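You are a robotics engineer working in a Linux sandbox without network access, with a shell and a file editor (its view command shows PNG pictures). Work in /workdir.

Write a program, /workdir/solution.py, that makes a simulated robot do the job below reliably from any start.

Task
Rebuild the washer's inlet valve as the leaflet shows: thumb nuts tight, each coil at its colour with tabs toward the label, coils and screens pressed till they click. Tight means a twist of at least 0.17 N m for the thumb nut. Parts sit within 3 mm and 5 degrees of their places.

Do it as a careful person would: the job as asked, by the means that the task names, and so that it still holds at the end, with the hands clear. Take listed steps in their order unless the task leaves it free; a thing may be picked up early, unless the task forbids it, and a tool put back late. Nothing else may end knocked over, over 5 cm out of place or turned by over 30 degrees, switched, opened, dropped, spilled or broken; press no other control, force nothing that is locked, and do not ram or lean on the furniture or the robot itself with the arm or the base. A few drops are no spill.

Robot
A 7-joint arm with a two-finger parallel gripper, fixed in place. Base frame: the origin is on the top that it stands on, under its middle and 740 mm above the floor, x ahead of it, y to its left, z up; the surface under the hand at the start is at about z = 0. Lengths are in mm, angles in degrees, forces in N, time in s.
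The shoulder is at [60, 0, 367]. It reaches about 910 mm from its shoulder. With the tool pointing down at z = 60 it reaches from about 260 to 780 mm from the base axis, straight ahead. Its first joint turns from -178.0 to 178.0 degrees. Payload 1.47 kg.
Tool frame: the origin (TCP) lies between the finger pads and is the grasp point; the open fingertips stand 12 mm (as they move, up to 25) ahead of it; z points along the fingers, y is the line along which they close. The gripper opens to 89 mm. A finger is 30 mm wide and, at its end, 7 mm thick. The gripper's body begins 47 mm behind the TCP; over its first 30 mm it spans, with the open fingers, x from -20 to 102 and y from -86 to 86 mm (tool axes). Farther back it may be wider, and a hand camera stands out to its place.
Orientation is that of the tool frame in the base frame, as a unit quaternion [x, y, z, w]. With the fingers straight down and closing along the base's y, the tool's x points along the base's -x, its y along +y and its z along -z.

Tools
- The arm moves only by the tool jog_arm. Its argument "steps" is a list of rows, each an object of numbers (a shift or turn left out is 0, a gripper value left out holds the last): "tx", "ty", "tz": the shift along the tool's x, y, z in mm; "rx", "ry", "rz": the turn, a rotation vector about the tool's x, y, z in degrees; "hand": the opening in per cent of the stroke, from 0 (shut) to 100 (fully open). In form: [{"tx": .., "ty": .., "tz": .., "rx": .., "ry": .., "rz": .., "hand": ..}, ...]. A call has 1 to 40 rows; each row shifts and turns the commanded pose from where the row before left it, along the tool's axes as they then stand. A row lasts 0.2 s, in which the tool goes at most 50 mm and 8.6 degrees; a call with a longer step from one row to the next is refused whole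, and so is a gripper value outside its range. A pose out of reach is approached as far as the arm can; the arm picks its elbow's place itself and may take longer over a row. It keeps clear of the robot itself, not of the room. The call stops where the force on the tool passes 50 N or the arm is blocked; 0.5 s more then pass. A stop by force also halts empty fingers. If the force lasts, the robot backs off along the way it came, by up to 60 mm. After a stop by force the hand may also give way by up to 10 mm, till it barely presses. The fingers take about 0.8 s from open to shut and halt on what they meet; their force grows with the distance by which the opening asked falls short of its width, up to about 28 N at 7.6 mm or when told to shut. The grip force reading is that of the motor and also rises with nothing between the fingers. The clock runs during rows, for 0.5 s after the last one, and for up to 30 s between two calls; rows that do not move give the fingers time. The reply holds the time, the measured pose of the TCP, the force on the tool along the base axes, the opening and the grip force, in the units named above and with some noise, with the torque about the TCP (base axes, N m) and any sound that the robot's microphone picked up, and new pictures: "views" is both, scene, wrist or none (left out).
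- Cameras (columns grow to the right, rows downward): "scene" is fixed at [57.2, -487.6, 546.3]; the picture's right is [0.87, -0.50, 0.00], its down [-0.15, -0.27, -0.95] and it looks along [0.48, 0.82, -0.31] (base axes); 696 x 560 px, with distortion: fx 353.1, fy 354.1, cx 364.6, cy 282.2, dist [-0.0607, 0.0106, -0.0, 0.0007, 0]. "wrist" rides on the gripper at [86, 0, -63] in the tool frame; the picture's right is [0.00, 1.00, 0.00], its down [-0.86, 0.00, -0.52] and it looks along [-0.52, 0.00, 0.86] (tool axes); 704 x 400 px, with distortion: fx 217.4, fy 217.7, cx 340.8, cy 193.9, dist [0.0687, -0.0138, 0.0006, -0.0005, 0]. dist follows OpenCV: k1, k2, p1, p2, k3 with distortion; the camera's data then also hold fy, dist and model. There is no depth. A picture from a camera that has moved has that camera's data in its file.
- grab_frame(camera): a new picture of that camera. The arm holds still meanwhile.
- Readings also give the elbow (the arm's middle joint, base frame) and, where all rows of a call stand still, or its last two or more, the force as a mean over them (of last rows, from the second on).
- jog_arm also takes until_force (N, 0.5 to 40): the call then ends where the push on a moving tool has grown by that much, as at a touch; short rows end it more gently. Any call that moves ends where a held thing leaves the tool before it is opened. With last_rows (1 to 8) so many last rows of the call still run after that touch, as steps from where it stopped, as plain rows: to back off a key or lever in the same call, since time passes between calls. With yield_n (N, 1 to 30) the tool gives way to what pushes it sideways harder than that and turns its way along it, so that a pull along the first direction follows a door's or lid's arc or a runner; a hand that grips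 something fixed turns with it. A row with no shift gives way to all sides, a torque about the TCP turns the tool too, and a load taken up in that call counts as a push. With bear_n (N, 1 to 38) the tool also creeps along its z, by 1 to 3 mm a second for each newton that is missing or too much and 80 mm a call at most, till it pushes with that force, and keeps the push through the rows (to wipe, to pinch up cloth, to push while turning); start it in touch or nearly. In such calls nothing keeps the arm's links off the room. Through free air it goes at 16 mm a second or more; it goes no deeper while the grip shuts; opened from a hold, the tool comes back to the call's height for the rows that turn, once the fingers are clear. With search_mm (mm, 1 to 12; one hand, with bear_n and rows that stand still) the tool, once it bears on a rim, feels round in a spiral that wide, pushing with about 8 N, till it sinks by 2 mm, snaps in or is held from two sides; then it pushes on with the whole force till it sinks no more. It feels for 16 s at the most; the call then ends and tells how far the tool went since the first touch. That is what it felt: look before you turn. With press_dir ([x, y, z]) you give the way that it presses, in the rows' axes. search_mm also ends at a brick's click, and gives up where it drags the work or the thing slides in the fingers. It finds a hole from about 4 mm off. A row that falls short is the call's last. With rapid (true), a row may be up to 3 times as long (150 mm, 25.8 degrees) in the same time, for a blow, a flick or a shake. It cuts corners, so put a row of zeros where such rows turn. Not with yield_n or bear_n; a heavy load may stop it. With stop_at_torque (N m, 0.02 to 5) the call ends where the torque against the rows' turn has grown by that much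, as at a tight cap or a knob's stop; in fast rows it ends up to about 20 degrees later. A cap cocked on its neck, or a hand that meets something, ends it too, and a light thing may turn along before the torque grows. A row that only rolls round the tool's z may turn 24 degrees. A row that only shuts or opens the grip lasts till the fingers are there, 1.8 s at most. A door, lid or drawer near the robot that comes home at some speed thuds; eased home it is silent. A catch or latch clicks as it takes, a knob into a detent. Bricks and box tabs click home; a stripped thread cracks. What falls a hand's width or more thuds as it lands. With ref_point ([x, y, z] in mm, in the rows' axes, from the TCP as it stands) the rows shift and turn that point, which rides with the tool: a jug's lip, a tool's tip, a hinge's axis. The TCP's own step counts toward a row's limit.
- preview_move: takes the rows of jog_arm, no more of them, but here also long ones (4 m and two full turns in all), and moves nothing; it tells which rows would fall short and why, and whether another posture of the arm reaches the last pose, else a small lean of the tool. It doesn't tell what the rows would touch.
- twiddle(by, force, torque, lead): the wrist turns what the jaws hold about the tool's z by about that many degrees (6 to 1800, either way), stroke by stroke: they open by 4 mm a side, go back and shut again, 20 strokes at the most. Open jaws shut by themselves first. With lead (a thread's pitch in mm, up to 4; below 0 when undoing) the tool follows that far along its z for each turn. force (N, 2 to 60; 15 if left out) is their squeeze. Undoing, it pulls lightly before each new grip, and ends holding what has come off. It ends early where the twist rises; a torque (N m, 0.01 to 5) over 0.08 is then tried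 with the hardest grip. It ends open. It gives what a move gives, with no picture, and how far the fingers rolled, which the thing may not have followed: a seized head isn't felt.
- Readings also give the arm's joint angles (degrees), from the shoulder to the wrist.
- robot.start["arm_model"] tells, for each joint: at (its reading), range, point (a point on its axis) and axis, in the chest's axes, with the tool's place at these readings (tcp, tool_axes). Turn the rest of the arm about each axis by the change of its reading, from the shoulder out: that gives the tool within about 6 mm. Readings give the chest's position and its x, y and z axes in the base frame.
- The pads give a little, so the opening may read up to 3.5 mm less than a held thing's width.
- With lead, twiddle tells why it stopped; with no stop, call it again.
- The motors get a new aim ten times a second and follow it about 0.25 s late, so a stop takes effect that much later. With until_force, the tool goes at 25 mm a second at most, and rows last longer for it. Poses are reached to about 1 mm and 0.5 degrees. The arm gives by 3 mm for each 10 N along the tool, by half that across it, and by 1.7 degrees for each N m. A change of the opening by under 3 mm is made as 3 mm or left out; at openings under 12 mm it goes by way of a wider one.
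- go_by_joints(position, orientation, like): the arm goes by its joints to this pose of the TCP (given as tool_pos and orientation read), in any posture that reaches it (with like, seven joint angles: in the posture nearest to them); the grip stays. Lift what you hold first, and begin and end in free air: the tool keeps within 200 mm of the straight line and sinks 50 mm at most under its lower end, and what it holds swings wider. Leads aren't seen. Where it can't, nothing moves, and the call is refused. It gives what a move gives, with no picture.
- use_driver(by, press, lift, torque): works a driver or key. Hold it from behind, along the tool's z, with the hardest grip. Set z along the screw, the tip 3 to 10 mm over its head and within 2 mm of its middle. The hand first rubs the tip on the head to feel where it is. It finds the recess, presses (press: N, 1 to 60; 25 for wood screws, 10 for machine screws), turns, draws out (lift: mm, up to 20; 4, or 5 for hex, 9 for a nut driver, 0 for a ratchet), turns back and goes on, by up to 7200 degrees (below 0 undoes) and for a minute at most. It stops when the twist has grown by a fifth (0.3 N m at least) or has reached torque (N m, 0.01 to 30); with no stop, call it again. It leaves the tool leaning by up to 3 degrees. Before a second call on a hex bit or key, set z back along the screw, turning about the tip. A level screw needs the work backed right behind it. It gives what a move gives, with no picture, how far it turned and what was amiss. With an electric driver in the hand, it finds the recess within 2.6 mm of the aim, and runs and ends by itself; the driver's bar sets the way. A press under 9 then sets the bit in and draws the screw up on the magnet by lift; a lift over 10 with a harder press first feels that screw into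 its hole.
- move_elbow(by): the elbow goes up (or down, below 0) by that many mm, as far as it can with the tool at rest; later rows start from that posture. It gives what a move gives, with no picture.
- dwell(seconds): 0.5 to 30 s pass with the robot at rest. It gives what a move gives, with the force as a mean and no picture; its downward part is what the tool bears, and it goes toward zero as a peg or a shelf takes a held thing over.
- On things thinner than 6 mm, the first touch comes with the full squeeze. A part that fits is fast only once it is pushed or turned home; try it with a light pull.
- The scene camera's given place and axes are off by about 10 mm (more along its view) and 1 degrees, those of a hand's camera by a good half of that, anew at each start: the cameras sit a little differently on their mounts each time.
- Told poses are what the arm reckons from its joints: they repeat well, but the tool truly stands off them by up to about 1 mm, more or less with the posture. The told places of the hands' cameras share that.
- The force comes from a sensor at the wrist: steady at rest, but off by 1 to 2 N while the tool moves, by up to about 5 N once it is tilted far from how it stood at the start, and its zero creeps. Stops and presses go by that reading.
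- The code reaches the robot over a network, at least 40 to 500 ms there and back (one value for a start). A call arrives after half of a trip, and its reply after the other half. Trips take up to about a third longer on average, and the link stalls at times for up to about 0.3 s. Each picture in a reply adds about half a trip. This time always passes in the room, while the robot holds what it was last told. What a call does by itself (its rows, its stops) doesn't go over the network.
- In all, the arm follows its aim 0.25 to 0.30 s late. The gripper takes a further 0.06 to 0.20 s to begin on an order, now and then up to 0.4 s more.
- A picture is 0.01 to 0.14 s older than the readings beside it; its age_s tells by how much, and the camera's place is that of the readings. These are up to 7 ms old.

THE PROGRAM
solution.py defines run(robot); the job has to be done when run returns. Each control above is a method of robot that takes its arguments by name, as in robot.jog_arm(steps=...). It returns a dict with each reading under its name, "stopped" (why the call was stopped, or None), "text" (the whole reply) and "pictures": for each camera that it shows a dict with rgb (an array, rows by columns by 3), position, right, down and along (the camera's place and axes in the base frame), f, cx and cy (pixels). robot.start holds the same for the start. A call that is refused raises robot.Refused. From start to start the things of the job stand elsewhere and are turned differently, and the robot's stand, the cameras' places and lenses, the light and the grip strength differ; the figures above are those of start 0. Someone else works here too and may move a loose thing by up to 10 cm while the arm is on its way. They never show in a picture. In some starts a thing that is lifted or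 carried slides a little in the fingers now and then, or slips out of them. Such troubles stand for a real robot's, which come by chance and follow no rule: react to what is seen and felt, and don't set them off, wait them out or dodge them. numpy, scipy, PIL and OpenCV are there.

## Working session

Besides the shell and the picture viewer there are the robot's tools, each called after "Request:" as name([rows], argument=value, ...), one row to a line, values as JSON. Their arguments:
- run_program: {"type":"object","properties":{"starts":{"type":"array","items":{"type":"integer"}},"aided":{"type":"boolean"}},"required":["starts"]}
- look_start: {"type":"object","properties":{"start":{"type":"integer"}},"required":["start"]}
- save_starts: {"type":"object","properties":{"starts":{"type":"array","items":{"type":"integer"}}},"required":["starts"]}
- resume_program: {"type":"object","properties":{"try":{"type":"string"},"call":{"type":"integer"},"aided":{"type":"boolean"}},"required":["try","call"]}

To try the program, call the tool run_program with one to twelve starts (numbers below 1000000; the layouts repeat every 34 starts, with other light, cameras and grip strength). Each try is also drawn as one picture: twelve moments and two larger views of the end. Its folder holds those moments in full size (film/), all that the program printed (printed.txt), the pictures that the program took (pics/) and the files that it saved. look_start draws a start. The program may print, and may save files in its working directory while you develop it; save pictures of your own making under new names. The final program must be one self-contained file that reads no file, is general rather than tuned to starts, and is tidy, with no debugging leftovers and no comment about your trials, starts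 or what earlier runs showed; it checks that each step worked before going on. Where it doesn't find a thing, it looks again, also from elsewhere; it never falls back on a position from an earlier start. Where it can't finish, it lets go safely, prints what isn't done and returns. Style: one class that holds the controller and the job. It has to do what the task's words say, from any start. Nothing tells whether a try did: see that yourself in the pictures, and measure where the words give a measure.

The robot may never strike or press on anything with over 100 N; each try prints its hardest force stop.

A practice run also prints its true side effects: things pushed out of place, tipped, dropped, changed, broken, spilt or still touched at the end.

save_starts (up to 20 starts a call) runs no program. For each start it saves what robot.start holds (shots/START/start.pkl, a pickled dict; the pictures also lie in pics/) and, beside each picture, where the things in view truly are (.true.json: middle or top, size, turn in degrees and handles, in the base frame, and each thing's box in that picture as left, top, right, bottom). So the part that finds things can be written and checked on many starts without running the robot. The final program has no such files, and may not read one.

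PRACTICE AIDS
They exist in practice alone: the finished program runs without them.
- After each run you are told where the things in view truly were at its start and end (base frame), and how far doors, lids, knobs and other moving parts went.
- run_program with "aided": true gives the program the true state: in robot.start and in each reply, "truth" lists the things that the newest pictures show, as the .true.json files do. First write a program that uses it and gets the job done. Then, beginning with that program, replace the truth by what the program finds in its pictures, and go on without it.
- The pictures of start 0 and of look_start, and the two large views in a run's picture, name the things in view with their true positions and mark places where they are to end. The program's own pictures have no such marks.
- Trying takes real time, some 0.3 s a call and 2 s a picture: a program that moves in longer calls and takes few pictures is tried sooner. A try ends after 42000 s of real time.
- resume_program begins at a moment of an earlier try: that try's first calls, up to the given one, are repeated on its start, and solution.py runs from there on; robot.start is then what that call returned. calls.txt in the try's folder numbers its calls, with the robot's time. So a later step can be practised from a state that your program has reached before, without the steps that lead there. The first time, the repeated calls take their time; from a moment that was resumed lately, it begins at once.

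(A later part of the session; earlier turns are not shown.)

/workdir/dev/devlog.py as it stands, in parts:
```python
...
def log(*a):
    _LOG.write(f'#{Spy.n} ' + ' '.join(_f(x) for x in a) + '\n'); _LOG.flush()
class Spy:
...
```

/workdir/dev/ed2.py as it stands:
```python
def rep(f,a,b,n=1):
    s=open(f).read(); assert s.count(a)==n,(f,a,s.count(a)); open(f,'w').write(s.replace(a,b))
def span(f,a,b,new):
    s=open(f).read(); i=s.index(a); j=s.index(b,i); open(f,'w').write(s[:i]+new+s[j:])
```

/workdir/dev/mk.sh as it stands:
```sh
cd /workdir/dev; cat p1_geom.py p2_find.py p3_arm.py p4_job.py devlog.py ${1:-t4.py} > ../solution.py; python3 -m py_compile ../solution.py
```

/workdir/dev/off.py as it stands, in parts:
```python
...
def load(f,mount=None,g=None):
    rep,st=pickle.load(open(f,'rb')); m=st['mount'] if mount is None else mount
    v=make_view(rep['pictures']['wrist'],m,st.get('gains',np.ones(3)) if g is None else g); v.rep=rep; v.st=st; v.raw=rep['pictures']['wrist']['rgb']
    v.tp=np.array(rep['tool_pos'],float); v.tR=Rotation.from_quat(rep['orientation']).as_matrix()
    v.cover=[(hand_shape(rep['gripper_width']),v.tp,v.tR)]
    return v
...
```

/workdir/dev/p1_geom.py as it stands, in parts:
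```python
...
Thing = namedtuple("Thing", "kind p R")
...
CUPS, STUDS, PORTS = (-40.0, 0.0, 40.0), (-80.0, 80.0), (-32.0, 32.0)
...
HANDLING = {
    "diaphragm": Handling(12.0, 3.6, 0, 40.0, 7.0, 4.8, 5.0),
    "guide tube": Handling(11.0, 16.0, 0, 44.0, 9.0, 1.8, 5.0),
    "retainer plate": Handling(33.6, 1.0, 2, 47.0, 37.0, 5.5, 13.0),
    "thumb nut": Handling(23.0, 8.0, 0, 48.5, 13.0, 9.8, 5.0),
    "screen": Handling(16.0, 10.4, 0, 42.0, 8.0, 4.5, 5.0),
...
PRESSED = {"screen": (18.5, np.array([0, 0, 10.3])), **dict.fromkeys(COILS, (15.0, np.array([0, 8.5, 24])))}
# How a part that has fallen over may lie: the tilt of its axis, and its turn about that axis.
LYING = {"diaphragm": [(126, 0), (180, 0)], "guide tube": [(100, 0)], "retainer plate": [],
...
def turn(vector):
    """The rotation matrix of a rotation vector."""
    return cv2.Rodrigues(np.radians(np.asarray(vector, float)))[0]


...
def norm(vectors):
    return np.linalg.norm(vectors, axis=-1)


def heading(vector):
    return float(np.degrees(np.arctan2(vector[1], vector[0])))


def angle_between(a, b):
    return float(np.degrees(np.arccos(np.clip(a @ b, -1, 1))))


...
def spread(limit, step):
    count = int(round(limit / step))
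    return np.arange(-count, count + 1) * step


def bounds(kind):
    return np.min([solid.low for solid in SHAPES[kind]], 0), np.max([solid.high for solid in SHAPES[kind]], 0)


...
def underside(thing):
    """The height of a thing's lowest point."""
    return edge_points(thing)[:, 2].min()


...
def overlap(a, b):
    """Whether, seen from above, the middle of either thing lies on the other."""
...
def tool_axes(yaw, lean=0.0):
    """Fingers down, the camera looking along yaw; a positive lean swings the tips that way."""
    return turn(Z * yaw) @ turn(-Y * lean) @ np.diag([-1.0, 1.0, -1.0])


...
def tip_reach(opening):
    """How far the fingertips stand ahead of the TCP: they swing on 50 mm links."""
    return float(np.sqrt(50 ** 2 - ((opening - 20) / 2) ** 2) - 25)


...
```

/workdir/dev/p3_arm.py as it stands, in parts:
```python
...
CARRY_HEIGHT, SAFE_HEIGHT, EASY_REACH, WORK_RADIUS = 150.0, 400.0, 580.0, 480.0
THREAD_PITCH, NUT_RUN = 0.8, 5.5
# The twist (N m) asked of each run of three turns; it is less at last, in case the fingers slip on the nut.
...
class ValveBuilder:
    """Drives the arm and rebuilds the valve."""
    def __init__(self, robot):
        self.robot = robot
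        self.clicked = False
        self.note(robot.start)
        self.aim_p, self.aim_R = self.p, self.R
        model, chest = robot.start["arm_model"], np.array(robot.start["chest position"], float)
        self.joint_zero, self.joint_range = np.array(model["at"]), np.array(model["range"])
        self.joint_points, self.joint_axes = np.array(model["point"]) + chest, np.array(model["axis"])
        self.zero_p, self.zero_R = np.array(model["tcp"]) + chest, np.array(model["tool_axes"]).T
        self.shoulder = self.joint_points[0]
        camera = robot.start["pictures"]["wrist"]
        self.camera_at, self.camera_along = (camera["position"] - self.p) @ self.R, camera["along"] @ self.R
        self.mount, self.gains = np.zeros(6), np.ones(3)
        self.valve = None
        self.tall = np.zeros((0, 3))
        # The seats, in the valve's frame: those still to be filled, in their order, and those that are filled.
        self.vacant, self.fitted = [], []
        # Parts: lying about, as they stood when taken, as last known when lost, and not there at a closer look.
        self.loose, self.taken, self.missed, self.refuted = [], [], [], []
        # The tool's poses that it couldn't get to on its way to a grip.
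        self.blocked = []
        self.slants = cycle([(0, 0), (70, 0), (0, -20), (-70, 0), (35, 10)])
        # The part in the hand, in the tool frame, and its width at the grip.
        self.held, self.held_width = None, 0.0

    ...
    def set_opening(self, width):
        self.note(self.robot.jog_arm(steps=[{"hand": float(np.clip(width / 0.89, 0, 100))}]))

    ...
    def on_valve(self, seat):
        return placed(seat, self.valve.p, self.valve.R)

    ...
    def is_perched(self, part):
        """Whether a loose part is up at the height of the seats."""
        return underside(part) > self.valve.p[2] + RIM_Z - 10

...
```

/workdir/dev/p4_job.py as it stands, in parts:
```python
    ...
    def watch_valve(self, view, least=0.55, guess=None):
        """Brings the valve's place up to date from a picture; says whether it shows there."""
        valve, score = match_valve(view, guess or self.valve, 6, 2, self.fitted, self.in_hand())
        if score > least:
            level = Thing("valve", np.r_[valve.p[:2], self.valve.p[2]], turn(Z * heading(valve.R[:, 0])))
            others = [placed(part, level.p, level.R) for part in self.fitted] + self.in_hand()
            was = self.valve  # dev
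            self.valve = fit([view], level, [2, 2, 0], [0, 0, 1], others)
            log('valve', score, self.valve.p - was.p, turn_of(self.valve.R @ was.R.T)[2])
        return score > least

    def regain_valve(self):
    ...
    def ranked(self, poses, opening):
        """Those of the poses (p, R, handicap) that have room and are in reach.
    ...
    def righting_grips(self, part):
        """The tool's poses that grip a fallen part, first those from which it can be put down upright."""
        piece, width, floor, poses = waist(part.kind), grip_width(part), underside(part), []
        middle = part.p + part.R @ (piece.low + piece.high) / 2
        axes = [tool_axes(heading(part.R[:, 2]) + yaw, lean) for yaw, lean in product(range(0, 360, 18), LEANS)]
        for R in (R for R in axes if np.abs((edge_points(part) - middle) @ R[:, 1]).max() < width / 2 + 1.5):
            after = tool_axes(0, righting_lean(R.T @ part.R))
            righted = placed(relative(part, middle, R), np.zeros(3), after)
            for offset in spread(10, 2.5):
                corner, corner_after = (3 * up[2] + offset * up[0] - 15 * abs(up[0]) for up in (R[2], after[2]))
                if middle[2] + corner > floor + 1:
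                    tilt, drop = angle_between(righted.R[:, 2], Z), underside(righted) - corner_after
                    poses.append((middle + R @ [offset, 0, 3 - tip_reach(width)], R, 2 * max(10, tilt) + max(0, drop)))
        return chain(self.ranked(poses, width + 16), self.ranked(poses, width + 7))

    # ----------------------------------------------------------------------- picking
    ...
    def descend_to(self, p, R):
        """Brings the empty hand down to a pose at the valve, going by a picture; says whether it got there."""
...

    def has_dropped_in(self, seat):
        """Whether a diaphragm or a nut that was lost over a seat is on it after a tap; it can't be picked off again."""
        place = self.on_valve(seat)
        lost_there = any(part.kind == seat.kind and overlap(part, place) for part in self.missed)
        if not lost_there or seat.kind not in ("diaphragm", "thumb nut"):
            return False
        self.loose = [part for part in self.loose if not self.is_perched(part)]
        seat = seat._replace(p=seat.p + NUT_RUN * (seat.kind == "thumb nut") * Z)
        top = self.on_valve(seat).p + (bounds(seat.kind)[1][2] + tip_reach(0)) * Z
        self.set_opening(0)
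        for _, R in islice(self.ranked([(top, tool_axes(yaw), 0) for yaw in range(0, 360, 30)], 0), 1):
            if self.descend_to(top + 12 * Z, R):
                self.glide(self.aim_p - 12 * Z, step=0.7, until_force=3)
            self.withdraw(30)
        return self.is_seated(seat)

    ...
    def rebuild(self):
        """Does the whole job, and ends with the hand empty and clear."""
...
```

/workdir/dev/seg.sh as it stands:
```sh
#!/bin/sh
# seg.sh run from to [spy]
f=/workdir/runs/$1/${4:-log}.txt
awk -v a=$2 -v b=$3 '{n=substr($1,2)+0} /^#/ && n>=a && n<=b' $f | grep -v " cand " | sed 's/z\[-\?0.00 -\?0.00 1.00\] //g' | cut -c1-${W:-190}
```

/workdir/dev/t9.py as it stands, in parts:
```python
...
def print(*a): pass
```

```bash
cd /workdir/dev && cat > e44.py <<'EOF'
from ed2 import *
span('p4_job.py', """            for offset in spread(10, 2.5):
""", """        return chain(self.ranked(poses, width + 16), self.ranked(poses, width + 7))
""", """            for offset, depth in product(spread(10, 2.5), (3, 1)):
                corner, corner_after = (depth * up[2] + offset * up[0] - 15 * abs(up[0]) for up in (R[2], after[2]))
                if middle[2] + corner > floor + 1:
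                    handicap = 2 * max(10, tilt) + max(0, lowest - corner_after) - 4 * depth
                    poses.append((middle + R @ [offset, 0, depth - tip_reach(width)], R, handicap))
""")
rep('p4_job.py', """            for offset, depth in""", """            tilt, lowest = angle_between(righted.R[:, 2], Z), underside(righted)
            for offset, depth in""")
span('p4_job.py', """    def has_dropped_in(self, seat):
""", """            if self.descend_to(top + 12 * Z, R):
""", """    def has_dropped_in(self, seat):
        \"\"\"Whether a part that was lost over its seat is on it after a tap. Only the plate can be picked off again.\"\"\"
        lost_there = any(part.kind == seat.kind and overlap(part, self.on_valve(seat)) for part in self.missed)
        if not lost_there or seat.kind not in TAPPED:
            return False
        self.loose = [part for part in self.loose if part.kind == "retainer plate" or not self.is_perched(part)]
        seat, opening = seat._replace(p=seat.p + NUT_RUN * (seat.kind == "thumb nut") * Z), TAPPED[seat.kind]
        top = self.on_valve(seat).p + (bounds(seat.kind)[1][2] + tip_reach(opening)) * Z
        yaws = heading(self.valve.R[:, 1]) + np.arange(0, 360, 360 / (HANDLING[seat.kind].ways or 12))
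        self.set_opening(opening)
        for _, R in islice(self.ranked([(top + Z, tool_axes(yaw), 0) for yaw in yaws], opening), 1):
""")
rep('p1_geom.py', """# How a part that has fallen over may lie""", """# These are tapped down, with that opening of the fingers, if they drop onto their seat.
TAPPED = {"diaphragm": 0.0, "thumb nut": 0.0, "retainer plate": 20.0}
# How a part that has fallen over may lie""")
EOF
cat ed2.py; cp p4_job.py p4_job.bak; python3 e44.py; grep -n "def righting_grips" -A17 p4_job.py | tail -10; grep -n "def has_dropped_in" -A17 p4_job.py | tail -8
cat > t10.py <<'EOF'
def truth(kind=None,p=None):
    T=[t for t in (Spy.me.truth or []) if kind is None or t['name'].endswith(kind)]
    if p is not None: T=sorted(T,key=lambda t:norm(t['centre']-p))[:1]
    if T: log('      TRUE',' | '.join(f"{t['name']} {t['centre']} y{t.get('yaw')} t{t.get('tilt')} {t.get('foot_top_z')}" for t in T))
def run(robot):
    robot.jog_arm(steps=[{'hand':50}]); r=robot.jog_arm(steps=[{'tz':-10}]*6,views='wrist')
    st=dict(robot.start); st.update(r)
    if 'arm_model' not in st: st['arm_model']=MODEL
    robot=Spy(robot); robot.start=st; Spy.me=robot; b=ValveBuilder(robot); Spy.job=b
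    b.rebuild()
def experiment(b):
    b.fitted,b.vacant=b.vacant[:6],b.vacant[6:7]
    p=b.on_valve(b.vacant[0]); b.missed.append(p); b.loose.append(p)
    b.taken.append(Thing('retainer plate',np.array([280,60,b.valve.p[2]+13]),turn(Z*147)))
ValveBuilder.experiment=experiment
EOF
python3 - <<'EOF'
import pickle,glob
f=sorted(glob.glob('/workdir/shots/*/start.pkl'))
f=[x for x in f if int(x.split('/')[-2])%34==233%34] or f
open('/workdir/dev/t10.py','a').write('MODEL='+repr(pickle.load(open(f[0],'rb'))['arm_model'])+'\n'); print(f[0])
EOF
sh mk.sh t10.py
```

```text
def rep(f,a,b,n=1):
    s=open(f).read(); assert s.count(a)==n,(f,a,s.count(a)); open(f,'w').write(s.replace(a,b))
def span(f,a,b,new):
    s=open(f).read(); i=s.index(a); j=s.index(b,i); open(f,'w').write(s[:i]+new+s[j:])
155-            tilt, lowest = angle_between(righted.R[:, 2], Z), underside(righted)
156-            for offset, depth in product(spread(10, 2.5), (3, 1)):
157-                corner, corner_after = (depth * up[2] + offset * up[0] - 15 * abs(up[0]) for up in (R[2], after[2]))
158-                if middle[2] + corner > floor + 1:
159-                    handicap = 2 * max(10, tilt) + max(0, lowest - corner_after) - 4 * depth
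160-                    poses.append((middle + R @ [offset, 0, depth - tip_reach(width)], R, handicap))
161-        return chain(self.ranked(poses, width + 16), self.ranked(poses, width + 7))
162-
163-    # ----------------------------------------------------------------------- picking
164-
466-        for _, R in islice(self.ranked([(top + Z, tool_axes(yaw), 0) for yaw in yaws], opening), 1):
467-            if self.descend_to(top + 12 * Z, R):
468-                self.glide(self.aim_p - 12 * Z, step=0.7, until_force=3)
469-            self.withdraw(30)
470-        return self.is_seated(seat)
471-
472-    # ----------------------------------------------------------------------- the job
473-
/workdir/shots/29/start.pkl
```

Request:
resume_program(try="031_start233", call=262, aided=true)

```text
start 233: the program ran to its end; ended at 542 s after 39 calls; force stops 0; side effects: none; picture: runs/035_start233/film.png
truly, at the start (base frame, mm): inlet valve body middle [558.0, 27.0, 21.0], turned -19.0 degrees; diaphragm middle [815.0, -120.0, 2.0], turned 150.0 degrees; guide tube middle [788.0, -168.0, 15.0], turned 150.0 degrees; diaphragm middle [768.0, -93.0, 2.0], turned 150.0 degrees; guide tube middle [740.0, -140.0, 15.0], turned 150.0 degrees; diaphragm middle [720.0, -65.0, 2.0], turned 150.0 degrees; guide tube middle [693.0, -113.0, 15.0], turned 150.0 degrees; retainer plate middle [280.0, 60.0, 7.0], turned 147.0 degrees; thumb nut middle [339.0, 87.0, 4.0], turned 147.0 degrees; thumb nut middle [281.0, 125.0, 4.0], turned 147.0 degrees; red coil middle [286.0, 188.0, 13.0], turned 147.0 degrees; yellow coil middle [394.0, 117.0, 13.0], turned 147.0 degrees; blue coil middle [340.0, 152.0, 13.0], turned 147.0 degrees; inlet screen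 middle [738.0, -203.0, 7.0], turned 150.0 degrees; inlet screen middle [687.0, -173.0, 7.0], turned 150.0 degrees; coil tray middle [310.0, 106.0, -3.0], turned 147.0 degrees
truly, at the end (base frame, mm): inlet valve body middle [558.0, 27.0, 21.0], turned -19.0 degrees; guide tube middle [594.0, 8.0, 55.0], turned 163.0 degrees; guide tube middle [555.0, 21.0, 55.0], turned 162.0 degrees; guide tube middle [518.0, 34.0, 55.0], turned 162.0 degrees; retainer plate middle [555.0, 18.0, 52.0], turned 161.0 degrees; thumb nut middle [339.0, 87.0, 4.0], turned 147.0 degrees; thumb nut middle [281.0, 125.0, 4.0], turned 147.0 degrees; red coil middle [286.0, 188.0, 13.0], turned 147.0 degrees; yellow coil middle [394.0, 117.0, 13.0], turned 147.0 degrees; blue coil middle [340.0, 152.0, 13.0], turned 147.0 degrees; inlet screen middle [739.0, -203.0, 7.0], turned 150.0 degrees; inlet screen middle [687.0, -173.0, 7.0], turned 150.0 degrees; coil tray middle [310.0, 106.0, -3.0], turned 147.0 degrees; small red t-shirt middle [297.0, -159.0, 21.0], its own corners (two of the hem, then the upper outer ends) [[291.0, -192.0, -1.0], [310.0, -174.0, -8.0], [401.0, -152.0, -9.0], [197.0, -132.0, -8.0]], the middle of its top edge [304.0, -113.0, -8.0], 22% lying open
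Not done, as the valve can't be seen well enough from close by. Still to be fitted: all parts.
```

```bash
cd /workdir/dev; d=$(ls ../runs | grep start233 | tail -1); echo $d; W=170 ./seg.sh $d 55 140 | tail -32
```

```text
035_start233
```

```bash
cd /workdir/dev; cat >> t10.py <<'EOF'
_mv=match_valve
def match_valve(view,guess,span,yaw_span,fitted=(),others=()):
    if fitted: return _mv(view,guess,span,yaw_span,fitted,others)
    v,s=_mv(view,guess,span,yaw_span,[Thing('guide tube',np.array([x,0,44.]),np.eye(3)) for x in CUPS]+[Thing('retainer plate',np.array([0,0,55.]),np.eye(3))],others)
    return v,s+0.05
EOF
sh mk.sh t10.py
```

```text
(no output)
```

Request:
resume_program(try="031_start233", call=262, aided=true)

```text
start 233: the program ran to its end; ended at 1091 s after 291 calls; force stops 0; side effects: none; picture: runs/036_start233/film.png
truly, at the start (base frame, mm): inlet valve body middle [558.0, 27.0, 21.0], turned -19.0 degrees; diaphragm middle [815.0, -120.0, 2.0], turned 150.0 degrees; guide tube middle [788.0, -168.0, 15.0], turned 150.0 degrees; diaphragm middle [768.0, -93.0, 2.0], turned 150.0 degrees; guide tube middle [740.0, -140.0, 15.0], turned 150.0 degrees; diaphragm middle [720.0, -65.0, 2.0], turned 150.0 degrees; guide tube middle [693.0, -113.0, 15.0], turned 150.0 degrees; retainer plate middle [280.0, 60.0, 7.0], turned 147.0 degrees; thumb nut middle [339.0, 87.0, 4.0], turned 147.0 degrees; thumb nut middle [281.0, 125.0, 4.0], turned 147.0 degrees; red coil middle [286.0, 188.0, 13.0], turned 147.0 degrees; yellow coil middle [394.0, 117.0, 13.0], turned 147.0 degrees; blue coil middle [340.0, 152.0, 13.0], turned 147.0 degrees; inlet screen middle [738.0, -203.0, 7.0], turned 150.0 degrees; inlet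 screen middle [687.0, -173.0, 7.0], turned 150.0 degrees; coil tray middle [310.0, 106.0, -3.0], turned 147.0 degrees
truly, at the end (base frame, mm): inlet valve body middle [558.0, 27.0, 21.0], turned -19.0 degrees; guide tube middle [592.0, 5.0, 56.0], turned 164.0 degrees; guide tube middle [555.0, 20.0, 55.0], turned 163.0 degrees; guide tube middle [518.0, 36.0, 54.0], turned 162.0 degrees; retainer plate middle [554.0, 17.0, 48.0], turned 158.0 degrees; thumb nut middle [339.0, 87.0, 4.0], turned 147.0 degrees; thumb nut middle [281.0, 125.0, 4.0], turned 147.0 degrees; red coil middle [286.0, 188.0, 13.0], turned 147.0 degrees; yellow coil middle [394.0, 117.0, 13.0], turned 147.0 degrees; blue coil middle [340.0, 152.0, 13.0], turned 147.0 degrees; inlet screen middle [739.0, -203.0, 7.0], turned 150.0 degrees; inlet screen middle [687.0, -173.0, 7.0], turned 150.0 degrees; diaphragm tray middle [741.0, -140.0, -5.0], turned 150.0 degrees; small red t-shirt middle [297.0, -159.0, 21.0], its own corners (two of the hem, then the upper outer ends) [[291.0, -192.0, -1.0], [310.0, -174.0, -8.0], [401.0, -152.0, -9.0], [197.0, -132.0, -8.0]], the middle of its top edge [304.0, -113.0, -8.0], 22% lying open; coil tray middle [310.0, 106.0, -3.0], turned 147.0 degrees; inlet valve leaflet middle [721.0, -412.0, 123.0], turned 157.0 degrees
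Trouble: the retainer plate isn't in the fingers.
Trouble: the valve can't be found again.
Trouble: the valve can't be found again.
Trouble: the retainer plate isn't where it was.
Not done, as no retainer plate is to be found. Still to be fitted: retainer plate.
```

```bash
cd /workdir/dev; grep -c . ../runs/035_start233/log.txt; grep calib ../runs/035_start233/log.txt | cut -c1-120; tail -6 ../runs/035_start233/spy.txt | cut -c1-220; d=$(ls ../runs | grep start233 | tail -1); echo $d; W=170 ./seg.sh $d 45 140 | tail -32
```

```text
15
    self.calibrate()
  File "solution.py", line 908, in calibrate
#32 529.8 jog_arm views=wrist n=1 -> [273.9, 129.2, 109.0] F[-0.8, 0.3, 0.1] T[-0.05, -0.12, 0.0] w44.8 g0.1  
#33 532.3 jog_arm n=2 tz=-32.62 -> [275.8, 131.4, 141.8] F[-0.3, 0.6, 0.2] T[-0.09, -0.04, 0.0] w44.8 g0.1  
#34 534.0 go_by_joints p=[276.41 153.93 160.04] -> [275.9, 154.0, 160.1] F[-0.7, 0.4, -0.2] T[-0.05, -0.09, 0.0] w44.8 g0.0   J[35.5, -20.7, -0.1, 169.5, 0.2, 31.2, -45.9]
#35 534.9 jog_arm views=wrist n=1 -> [275.9, 153.9, 159.9] F[-0.7, 0.3, -0.2] T[-0.05, -0.08, 0.0] w44.8 g0.1  
#36 538.2 jog_arm until_force=7 n=9 tz=-45.0 -> [275.8, 153.8, 204.9] F[-0.5, 0.4, -0.2] T[-0.06, -0.05, 0.0] w44.8 g0.1  
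#37 541.4 jog_arm until_force=7 n=12 tz=-60.0 -> [276.7, 154.1, 265.9] F[-0.6, 0.4, -0.2] T[-0.06, -0.08, 0.0] w44.8 g0.1  
036_start233
#72 label [150.45 149.10 137.12] {'red': array([0.55555556, 0.        , 0.        ]), 'yellow': array([0., 1., 0.]), 'blue': array([0.        , 0.        , 0.44444444])}
#76 label [155.85 154.25 141.36] {'red': array([1., 0., 0.]), 'yellow': array([0., 1., 0.]), 'blue': array([0., 0., 1.])}
#76 ===== retainer plate 0.00 15.23
#88 valve 0.47 [-246.62 205.16 -0.00] -13.64
#96 seat retainer plate 0.22 [] 0.93 3.59
#96       TRUE retainer plate [556.0, 17.0, 48.0] y165.0 t20 [34.0, 63.0]
#100 seat retainer plate 0.06 [] 0.50 1.00
#100       TRUE retainer plate [556.0, 17.0, 48.0] y165.0 t20 [34.0, 63.0]
#104 seat retainer plate -0.03 [] 0.69 0.63
#104       TRUE retainer plate [556.0, 17.0, 48.0] y165.0 t20 [34.0, 63.0]
#104 grip [555.95 22.09 62.56] -198.70 [0.00 0.00 -1.00]
#110 sight 0.47 <retainer plate [551.51 17.62 37.02] t0 yaw164.9> False
#112 sighted <retainer plate [551.93 17.63 38.89] t0 yaw-15.2>
#112       TRUE retainer plate [556.0, 17.0, 48.0] y165.0 t20 [34.0, 63.0]
#114 sighted <retainer plate [552.41 17.46 39.86] t0 yaw-15.3>
#114       TRUE retainer plate [556.0, 17.0, 48.0] y165.0 t20 [34.0, 63.0]
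#121 held (0.42, [0.10 -0.10 0.00], [0.00 -0.10 -0.14]) (0.56, [3.08 0.09 -3.29], [0.00 -3.28 -0.04]) 0.41
#121       TRUE retainer plate [312.0, 226.0, 106.0] y148.0 t22 [91.0, 120.0]
#121 SLID
#124 valve 0.70 [246.74 -204.11 -0.00] 13.67
#127 held (0.51, [-0.33 -0.20 0.00], [0.01 0.05 -0.02]) (0.51, [-0.37 -0.20 0.02], [0.01 0.09 -0.02]) 0.50
#127       TRUE retainer plate [557.0, 24.0, 103.0] y161.0 t22 [92.0, 115.0]
#127 valve 0.74 [-0.16 -1.16 -0.00] -0.03
#129 held (0.48, [-0.54 -0.16 0.00], [0.01 0.08 0.07]) (0.46, [-0.24 -0.07 -1.06], [-0.00 0.93 0.05]) 0.46
#129       TRUE retainer plate [556.0, 23.0, 89.0] y161.0 t22 [78.0, 100.0]
#129 valve 0.75 [-0.23 0.12 -0.00] -0.04
#131 lower [0.78 -0.32 42.62] (-0.80, 0.60, 0.50) None
#131 height 42.62
#132 search
#132 height 14.82
#136 TROUBLE the retainer plate isn't in the fingers
#137 ===== retainer plate 0.00 21.01
```

```bash
cd /workdir/dev; grep -n "def watch_valve" -A12 p4_job.py; cat > e45.py <<'EOF'
from ed2 import *
rep('p4_job.py', """        if score > least:
""", """        shows = score > least and norm(valve.p - self.valve.p) < MOST_MOVED
        if shows:
""")
rep('p4_job.py', """        return score > least
""", """        return shows
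""")
rep('p3_arm.py', """THREAD_PITCH, NUT_RUN""", """# The farthest that the valve may be from where it was last seen.
MOST_MOVED = 130.0
THREAD_PITCH, NUT_RUN""")
EOF
python3 e45.py; cat >> t10.py <<'EOF'
ValveBuilder.feel_level=lambda b:None
EOF
sh mk.sh t10.py
```

```text
18:    def watch_valve(self, view, least=0.55, guess=None):
19-        """Brings the valve's place up to date from a picture; says whether it shows there."""
20-        valve, score = match_valve(view, guess or self.valve, 6, 2, self.fitted, self.in_hand())
21-        if score > least:
22-            level = Thing("valve", np.r_[valve.p[:2], self.valve.p[2]], turn(Z * heading(valve.R[:, 0])))
23-            others = [placed(part, level.p, level.R) for part in self.fitted] + self.in_hand()
24-            was = self.valve  # dev
25-            self.valve = fit([view], level, [2, 2, 0], [0, 0, 1], others)
26-            log('valve', score, self.valve.p - was.p, turn_of(self.valve.R @ was.R.T)[2])
27-        return score > least
28-
29-    def regain_valve(self):
30-        """Looks for the valve around where it last was."""
```

Request:
resume_program(try="031_start233", call=262, aided=true)

```text
start 233: the program ran to its end; ended at 1067 s after 268 calls; force stops 0; side effects: none; picture: runs/037_start233/film.png
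truly, at the start (base frame, mm): inlet valve body middle [558.0, 27.0, 21.0], turned -19.0 degrees; diaphragm middle [815.0, -120.0, 2.0], turned 150.0 degrees; guide tube middle [788.0, -168.0, 15.0], turned 150.0 degrees; diaphragm middle [768.0, -93.0, 2.0], turned 150.0 degrees; guide tube middle [740.0, -140.0, 15.0], turned 150.0 degrees; diaphragm middle [720.0, -65.0, 2.0], turned 150.0 degrees; guide tube middle [693.0, -113.0, 15.0], turned 150.0 degrees; retainer plate middle [280.0, 60.0, 7.0], turned 147.0 degrees; thumb nut middle [339.0, 87.0, 4.0], turned 147.0 degrees; thumb nut middle [281.0, 125.0, 4.0], turned 147.0 degrees; red coil middle [286.0, 188.0, 13.0], turned 147.0 degrees; yellow coil middle [394.0, 117.0, 13.0], turned 147.0 degrees; blue coil middle [340.0, 152.0, 13.0], turned 147.0 degrees; inlet screen middle [738.0, -203.0, 7.0], turned 150.0 degrees; inlet screen middle [687.0, -173.0, 7.0], turned 150.0 degrees; coil tray middle [310.0, 106.0, -3.0], turned 147.0 degrees
truly, at the end (base frame, mm): inlet valve body middle [558.0, 27.0, 21.0], turned -19.0 degrees; guide tube middle [593.0, 5.0, 56.0], turned 163.0 degrees; guide tube middle [554.0, 16.0, 57.0], turned 162.0 degrees; guide tube middle [516.0, 27.0, 57.0], turned 160.0 degrees; retainer plate middle [555.0, 13.0, 50.0], turned 163.0 degrees; thumb nut middle [339.0, 87.0, 4.0], turned 147.0 degrees; thumb nut middle [281.0, 125.0, 4.0], turned 147.0 degrees; red coil middle [286.0, 188.0, 13.0], turned 147.0 degrees; yellow coil middle [394.0, 117.0, 13.0], turned 147.0 degrees; blue coil middle [340.0, 152.0, 13.0], turned 147.0 degrees; inlet screen middle [739.0, -203.0, 7.0], turned 150.0 degrees; inlet screen middle [687.0, -173.0, 7.0], turned 150.0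 degrees; inlet valve leaflet middle [721.0, -412.0, 123.0], turned 157.0 degrees; diaphragm tray middle [741.0, -140.0, -5.0], turned 150.0 degrees
Trouble: the valve can't be found again.
Trouble: the retainer plate isn't where it was.
Trouble: the retainer plate isn't where it was.
Not done, as no retainer plate is to be found. Still to be fitted: retainer plate.
```

```bash
cd /workdir/dev; d=$(ls ../runs | grep start233 | tail -1); echo $d; W=130 ./seg.sh $d 60 125 | head -30
```

```text
037_start233
#72 TROUBLE the valve can't be found again
#73 ===== retainer plate 0.00 19.69
#86 valve 0.45 [0.05 -0.16 0.00] -0.00
#93 seat retainer plate 0.18 [] 1.11 2.39
#93       TRUE retainer plate [554.0, 14.0, 50.0] y163.0 t42 [33.0, 67.0]
#97 seat retainer plate 0.13 [] 0.27 1.55
#97       TRUE retainer plate [554.0, 14.0, 50.0] y163.0 t42 [33.0, 67.0]
#97 grip [555.82 22.11 62.80] -198.57 [0.00 0.00 -1.00]
#103 sight 0 None False
#103 TROUBLE the retainer plate isn't where it was
#104 ===== retainer plate 0.00 25.39
#117 valve 0.48 [-0.13 0.13 0.00] 0.05
#124 seat retainer plate 0.19 [] 0.66 2.00
#124       TRUE retainer plate [555.0, 14.0, 50.0] y163.0 t42 [33.0, 67.0]
```

```bash
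cd /workdir/dev && ls && diff p4_job.bak p4_job.py; grep -n "TAPPED" *.py | grep -v final | head
```

```text
ba.py
ba1.py
ba2.py
ba3.py
bak1
bak2
base0.py
base1.py
bias.py
bl.py
cam.py
cands.py
cf.py
dd.py
devlog.py
e1.py
e30.py
e31.py
e32.py
e33.py
e34.py
e35.py
e36.py
e37.py
e38.py
e39.py
e40.py
e41.py
e42.py
e43.py
e44.py
e45.py
ed.py
ed2.py
ex.sh
ex2.sh
fall.pkl
fall.py
fall2.pkl
fall2.py
fall3.py
final_v1.py
final_v2.py
fp.py
fp2.py
gr.py
gr2.py
hs.py
hues.py
hz.py
log.txt
lowers.py
mk.sh
mkfinal.py
mont.py
o.png
oc.py
off.py
p1_geom.py
p2_find.py
p3_arm.py
p3_old.py
p4_job.bak
p4_job.py
p4_v1.py
p4_v2.py
pl.py
plan_test.py
pr.py
probe2.py
probe_an.py
q.py
seg.sh
shapefit.py
show.py
slides.py
t1.py
t10.py
t2.py
t3.py
t4.py
t5.py
t6.py
t7.py
t8.py
t9.py
tr.py
v1.py
vv.py
wb.py
21c21,22
<         if score > least:
---
>         shows = score > least and norm(valve.p - self.valve.p) < MOST_MOVED
>         if shows:
27c28
<         return score > least
---
>         return shows
155,156c156,158
<             for offset in spread(10, 2.5):
<                 corner, corner_after = (3 * up[2] + offset * up[0] - 15 * abs(up[0]) for up in (R[2], after[2]))
---
>             tilt, lowest = angle_between(righted.R[:, 2], Z), underside(righted)
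>             for offset, depth in product(spread(10, 2.5), (3, 1)):
>                 corner, corner_after = (depth * up[2] + offset * up[0] - 15 * abs(up[0]) for up in (R[2], after[2]))
158,159c160,161
<                     tilt, drop = angle_between(righted.R[:, 2], Z), underside(righted) - corner_after
<                     poses.append((middle + R @ [offset, 0, 3 - tip_reach(width)], R, 2 * max(10, tilt) + max(0, drop)))
---
>                     handicap = 2 * max(10, tilt) + max(0, lowest - corner_after) - 4 * depth
>                     poses.append((middle + R @ [offset, 0, depth - tip_reach(width)], R, handicap))
456,459c458,460
<         """Whether a diaphragm or a nut that was lost over a seat is on it after a tap; it can't be picked off again."""
<         place = self.on_valve(seat)
<         lost_there = any(part.kind == seat.kind and overlap(part, place) for part in self.missed)
<         if not lost_there or seat.kind not in ("diaphragm", "thumb nut"):
---
>         """Whether a part that was lost over its seat is on it after a tap. Only the plate can be picked off again."""
>         lost_there = any(part.kind == seat.kind and overlap(part, self.on_valve(seat)) for part in self.missed)
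>         if not lost_there or seat.kind not in TAPPED:
461,465c462,467
<         self.loose = [part for part in self.loose if not self.is_perched(part)]
<         seat = seat._replace(p=seat.p + NUT_RUN * (seat.kind == "thumb nut") * Z)
<         top = self.on_valve(seat).p + (bounds(seat.kind)[1][2] + tip_reach(0)) * Z
<         self.set_opening(0)
<         for _, R in islice(self.ranked([(top, tool_axes(yaw), 0) for yaw in range(0, 360, 30)], 0), 1):
---
>         self.loose = [part for part in self.loose if part.kind == "retainer plate" or not self.is_perched(part)]
>         seat, opening = seat._replace(p=seat.p + NUT_RUN * (seat.kind == "thumb nut") * Z), TAPPED[seat.kind]
>         top = self.on_valve(seat).p + (bounds(seat.kind)[1][2] + tip_reach(opening)) * Z
>         yaws = heading(self.valve.R[:, 1]) + np.arange(0, 360, 360 / (HANDLING[seat.kind].ways or 12))
>         self.set_opening(opening)
>         for _, R in islice(self.ranked([(top + Z, tool_axes(yaw), 0) for yaw in yaws], opening), 1):
e44.py:17:        if not lost_there or seat.kind not in TAPPED:
e44.py:20:        seat, opening = seat._replace(p=seat.p + NUT_RUN * (seat.kind == "thumb nut") * Z), TAPPED[seat.kind]
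e44.py:27:TAPPED = {"diaphragm": 0.0, "thumb nut": 0.0, "retainer plate": 20.0}
p1_geom.py:88:TAPPED = {"diaphragm": 0.0, "thumb nut": 0.0, "retainer plate": 20.0}
p4_job.py:460:        if not lost_there or seat.kind not in TAPPED:
p4_job.py:463:        seat, opening = seat._replace(p=seat.p + NUT_RUN * (seat.kind == "thumb nut") * Z), TAPPED[seat.kind]
```

```bash
cd /workdir/dev && cat mkfinal.py; cat mk.sh; cat t10.py; cat t9.py; wc -l p*.py final_v2.py
```

```text
import re,ast,builtins
src=''.join(open(f'/workdir/dev/{f}').read() for f in ('p1_geom.py','p2_find.py','p3_arm.py','p4_job.py'))
L=[l for l in src.split('\n') if not re.match(r'\s*log\(',l) and not l.endswith('# dev')]
src='\n'.join(L).rstrip()+'\n\n\ndef run(robot):\n    ValveBuilder(robot).rebuild()\n'
open('/workdir/solution.py','w').write(src)
t=ast.parse(src)
for i,l in enumerate(src.split('\n'),1):
    if len(l)>120: print('long',i,len(l),l.strip()[:70])
names=set(re.findall(r'\w+',src))
for n in ast.walk(t):
    ids=[n.name] if isinstance(n,ast.FunctionDef) else [n.id] if isinstance(n,ast.Name) else [n.attr] if isinstance(n,ast.Attribute) and getattr(n.value,'id','')=='self' else [n.asname or n.name] if isinstance(n,ast.alias) else []
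    for x in ids:
        if len(re.findall(r'\b'+x+r'\b',src))==1 and not hasattr(builtins,x): print('once',x)
print(len(src.split('\n')),'lines')
cd /workdir/dev; cat p1_geom.py p2_find.py p3_arm.py p4_job.py devlog.py ${1:-t4.py} > ../solution.py; python3 -m py_compile ../solution.py
def truth(kind=None,p=None):
    T=[t for t in (Spy.me.truth or []) if kind is None or t['name'].endswith(kind)]
    if p is not None: T=sorted(T,key=lambda t:norm(t['centre']-p))[:1]
    if T: log('      TRUE',' | '.join(f"{t['name']} {t['centre']} y{t.get('yaw')} t{t.get('tilt')} {t.get('foot_top_z')}" for t in T))
def run(robot):
    robot.jog_arm(steps=[{'hand':50}]); r=robot.jog_arm(steps=[{'tz':-10}]*6,views='wrist')
    st=dict(robot.start); st.update(r)
    if 'arm_model' not in st: st['arm_model']=MODEL
    robot=Spy(robot); robot.start=st; Spy.me=robot; b=ValveBuilder(robot); Spy.job=b
    b.rebuild()
def experiment(b):
    b.fitted,b.vacant=b.vacant[:6],b.vacant[6:7]
    p=b.on_valve(b.vacant[0]); b.missed.append(p); b.loose.append(p)
    b.taken.append(Thing('retainer plate',np.array([280,60,b.valve.p[2]+13]),turn(Z*147)))
ValveBuilder.experiment=experiment
MODEL={'at': [89.42, -34.77, -68.46, 130.88, -34.99, 67.72, -140.02], 'range': [[-175.0, 175.0], [-116.0, 118.0], [-175.0, 175.0], [-3.0, 181.0], [-175.0, 175.0], [-95.0, 178.0], [-175.0, 175.0]], 'point': [[60.0, 0.0, 0.0], [60.0, 0.0, 0.0], [58.3, -167.1, 240.7], [107.3, -151.7, 251.7], [397.2, 33.2, 180.6], [397.2, 33.2, 180.6], [455.5, 82.0, 83.5]], 'axis': [[0.0, 0.0, 1.0], [-0.9999, 0.0101, 0.0], [-0.0057, -0.5702, 0.8215], [-0.3595, 0.7678, 0.5304], [0.7093, 0.5942, -0.3793], [-0.6422, 0.7665, -0.0002], [-0.0001, -0.0003, -1.0]], 'slides': [False, False, False, False, False, False, False], 'tcp': [455.5, 81.9, -66.3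], 'tool_axes': [[-1.0, 0.0004, 0.0001], [0.0004, 1.0, -0.0003], [-0.0001, -0.0003, -1.0]]}
_mv=match_valve
def match_valve(view,guess,span,yaw_span,fitted=(),others=()):
    if fitted: return _mv(view,guess,span,yaw_span,fitted,others)
    v,s=_mv(view,guess,span,yaw_span,[Thing('guide tube',np.array([x,0,44.]),np.eye(3)) for x in CUPS]+[Thing('retainer plate',np.array([0,0,55.]),np.eye(3))],others)
    return v,s+0.05
ValveBuilder.feel_level=lambda b:None
def truth(kind=None,p=None):
    T=[t for t in (Spy.me.truth or []) if kind is None or t['name'].endswith(kind)]
    if p is not None: T=sorted(T,key=lambda t:norm(t['centre']-p))[:1]
    if T: log('      TRUE',' | '.join(f"{t['name']} {t['centre']} y{t.get('yaw')} t{t.get('tilt')} {t.get('foot_top_z')}" for t in T))
ValveBuilder.experiment=lambda b:None
def run(robot):
    robot=Spy(robot); Spy.me=robot; b=ValveBuilder(robot); Spy.job=b
    pickle.dump(robot.start.get('truth'),open('truth0.pkl','wb'))
    b.rebuild()
_lower=ValveBuilder.lower
def lower(b,seat,aside=0*X):
    if any(s is seat for s in b.drops):
        b.drops=[s for s in b.drops if s is not seat]
        d=np.r_[b.rng.normal(0,4,2),b.rng.uniform(5,35)]
        b.glide(b.aim_p+d,step=10); b.set_opening(b.opening+9); b.robot.dwell(seconds=1); b.look()
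        T=[t for t in Spy.me.truth if t['name'].endswith(seat.kind)]
        log('DROP',seat.kind,d,[(((np.array(t['centre'])-b.valve.p)@b.valve.R).round().tolist(),t['tilt']) for t in T].__repr__())
        b.check_grip()
    _lower(b,seat,aside)
ValveBuilder.lower=lower
def experiment(b):
    seats=list(b.vacant)
    global ATTEMPTS
    ATTEMPTS=9
    b.rng=np.random.default_rng(int(b.valve.p[0]))
    b.drops=[seats[i] for i in (b.rng.choice(3),b.rng.choice([7,8]),b.rng.choice([3,4,5,9,10,11,12,13]))]
    for seat in seats:
        try: b.fill(seat); b.fitted.append(seat)
        except (RuntimeError,LookupError) as e:
            log('FAILED',e); b.free_hand()
        b.vacant.pop(0); b.loose=[part for part in b.loose if any(s.kind == part.kind for s in b.vacant)]
    raise LookupError('test')
ValveBuilder.experiment=experiment
def print(*a): pass
   414 p1_geom.py
   212 p2_find.py
   300 p3_arm.py
   163 p3_old.py
   539 p4_job.py
   317 p4_v1.py
   397 p4_v2.py
    13 pl.py
    25 plan_test.py
    15 pr.py
    19 probe2.py
    19 probe_an.py
  1436 final_v2.py
  3869 total
```

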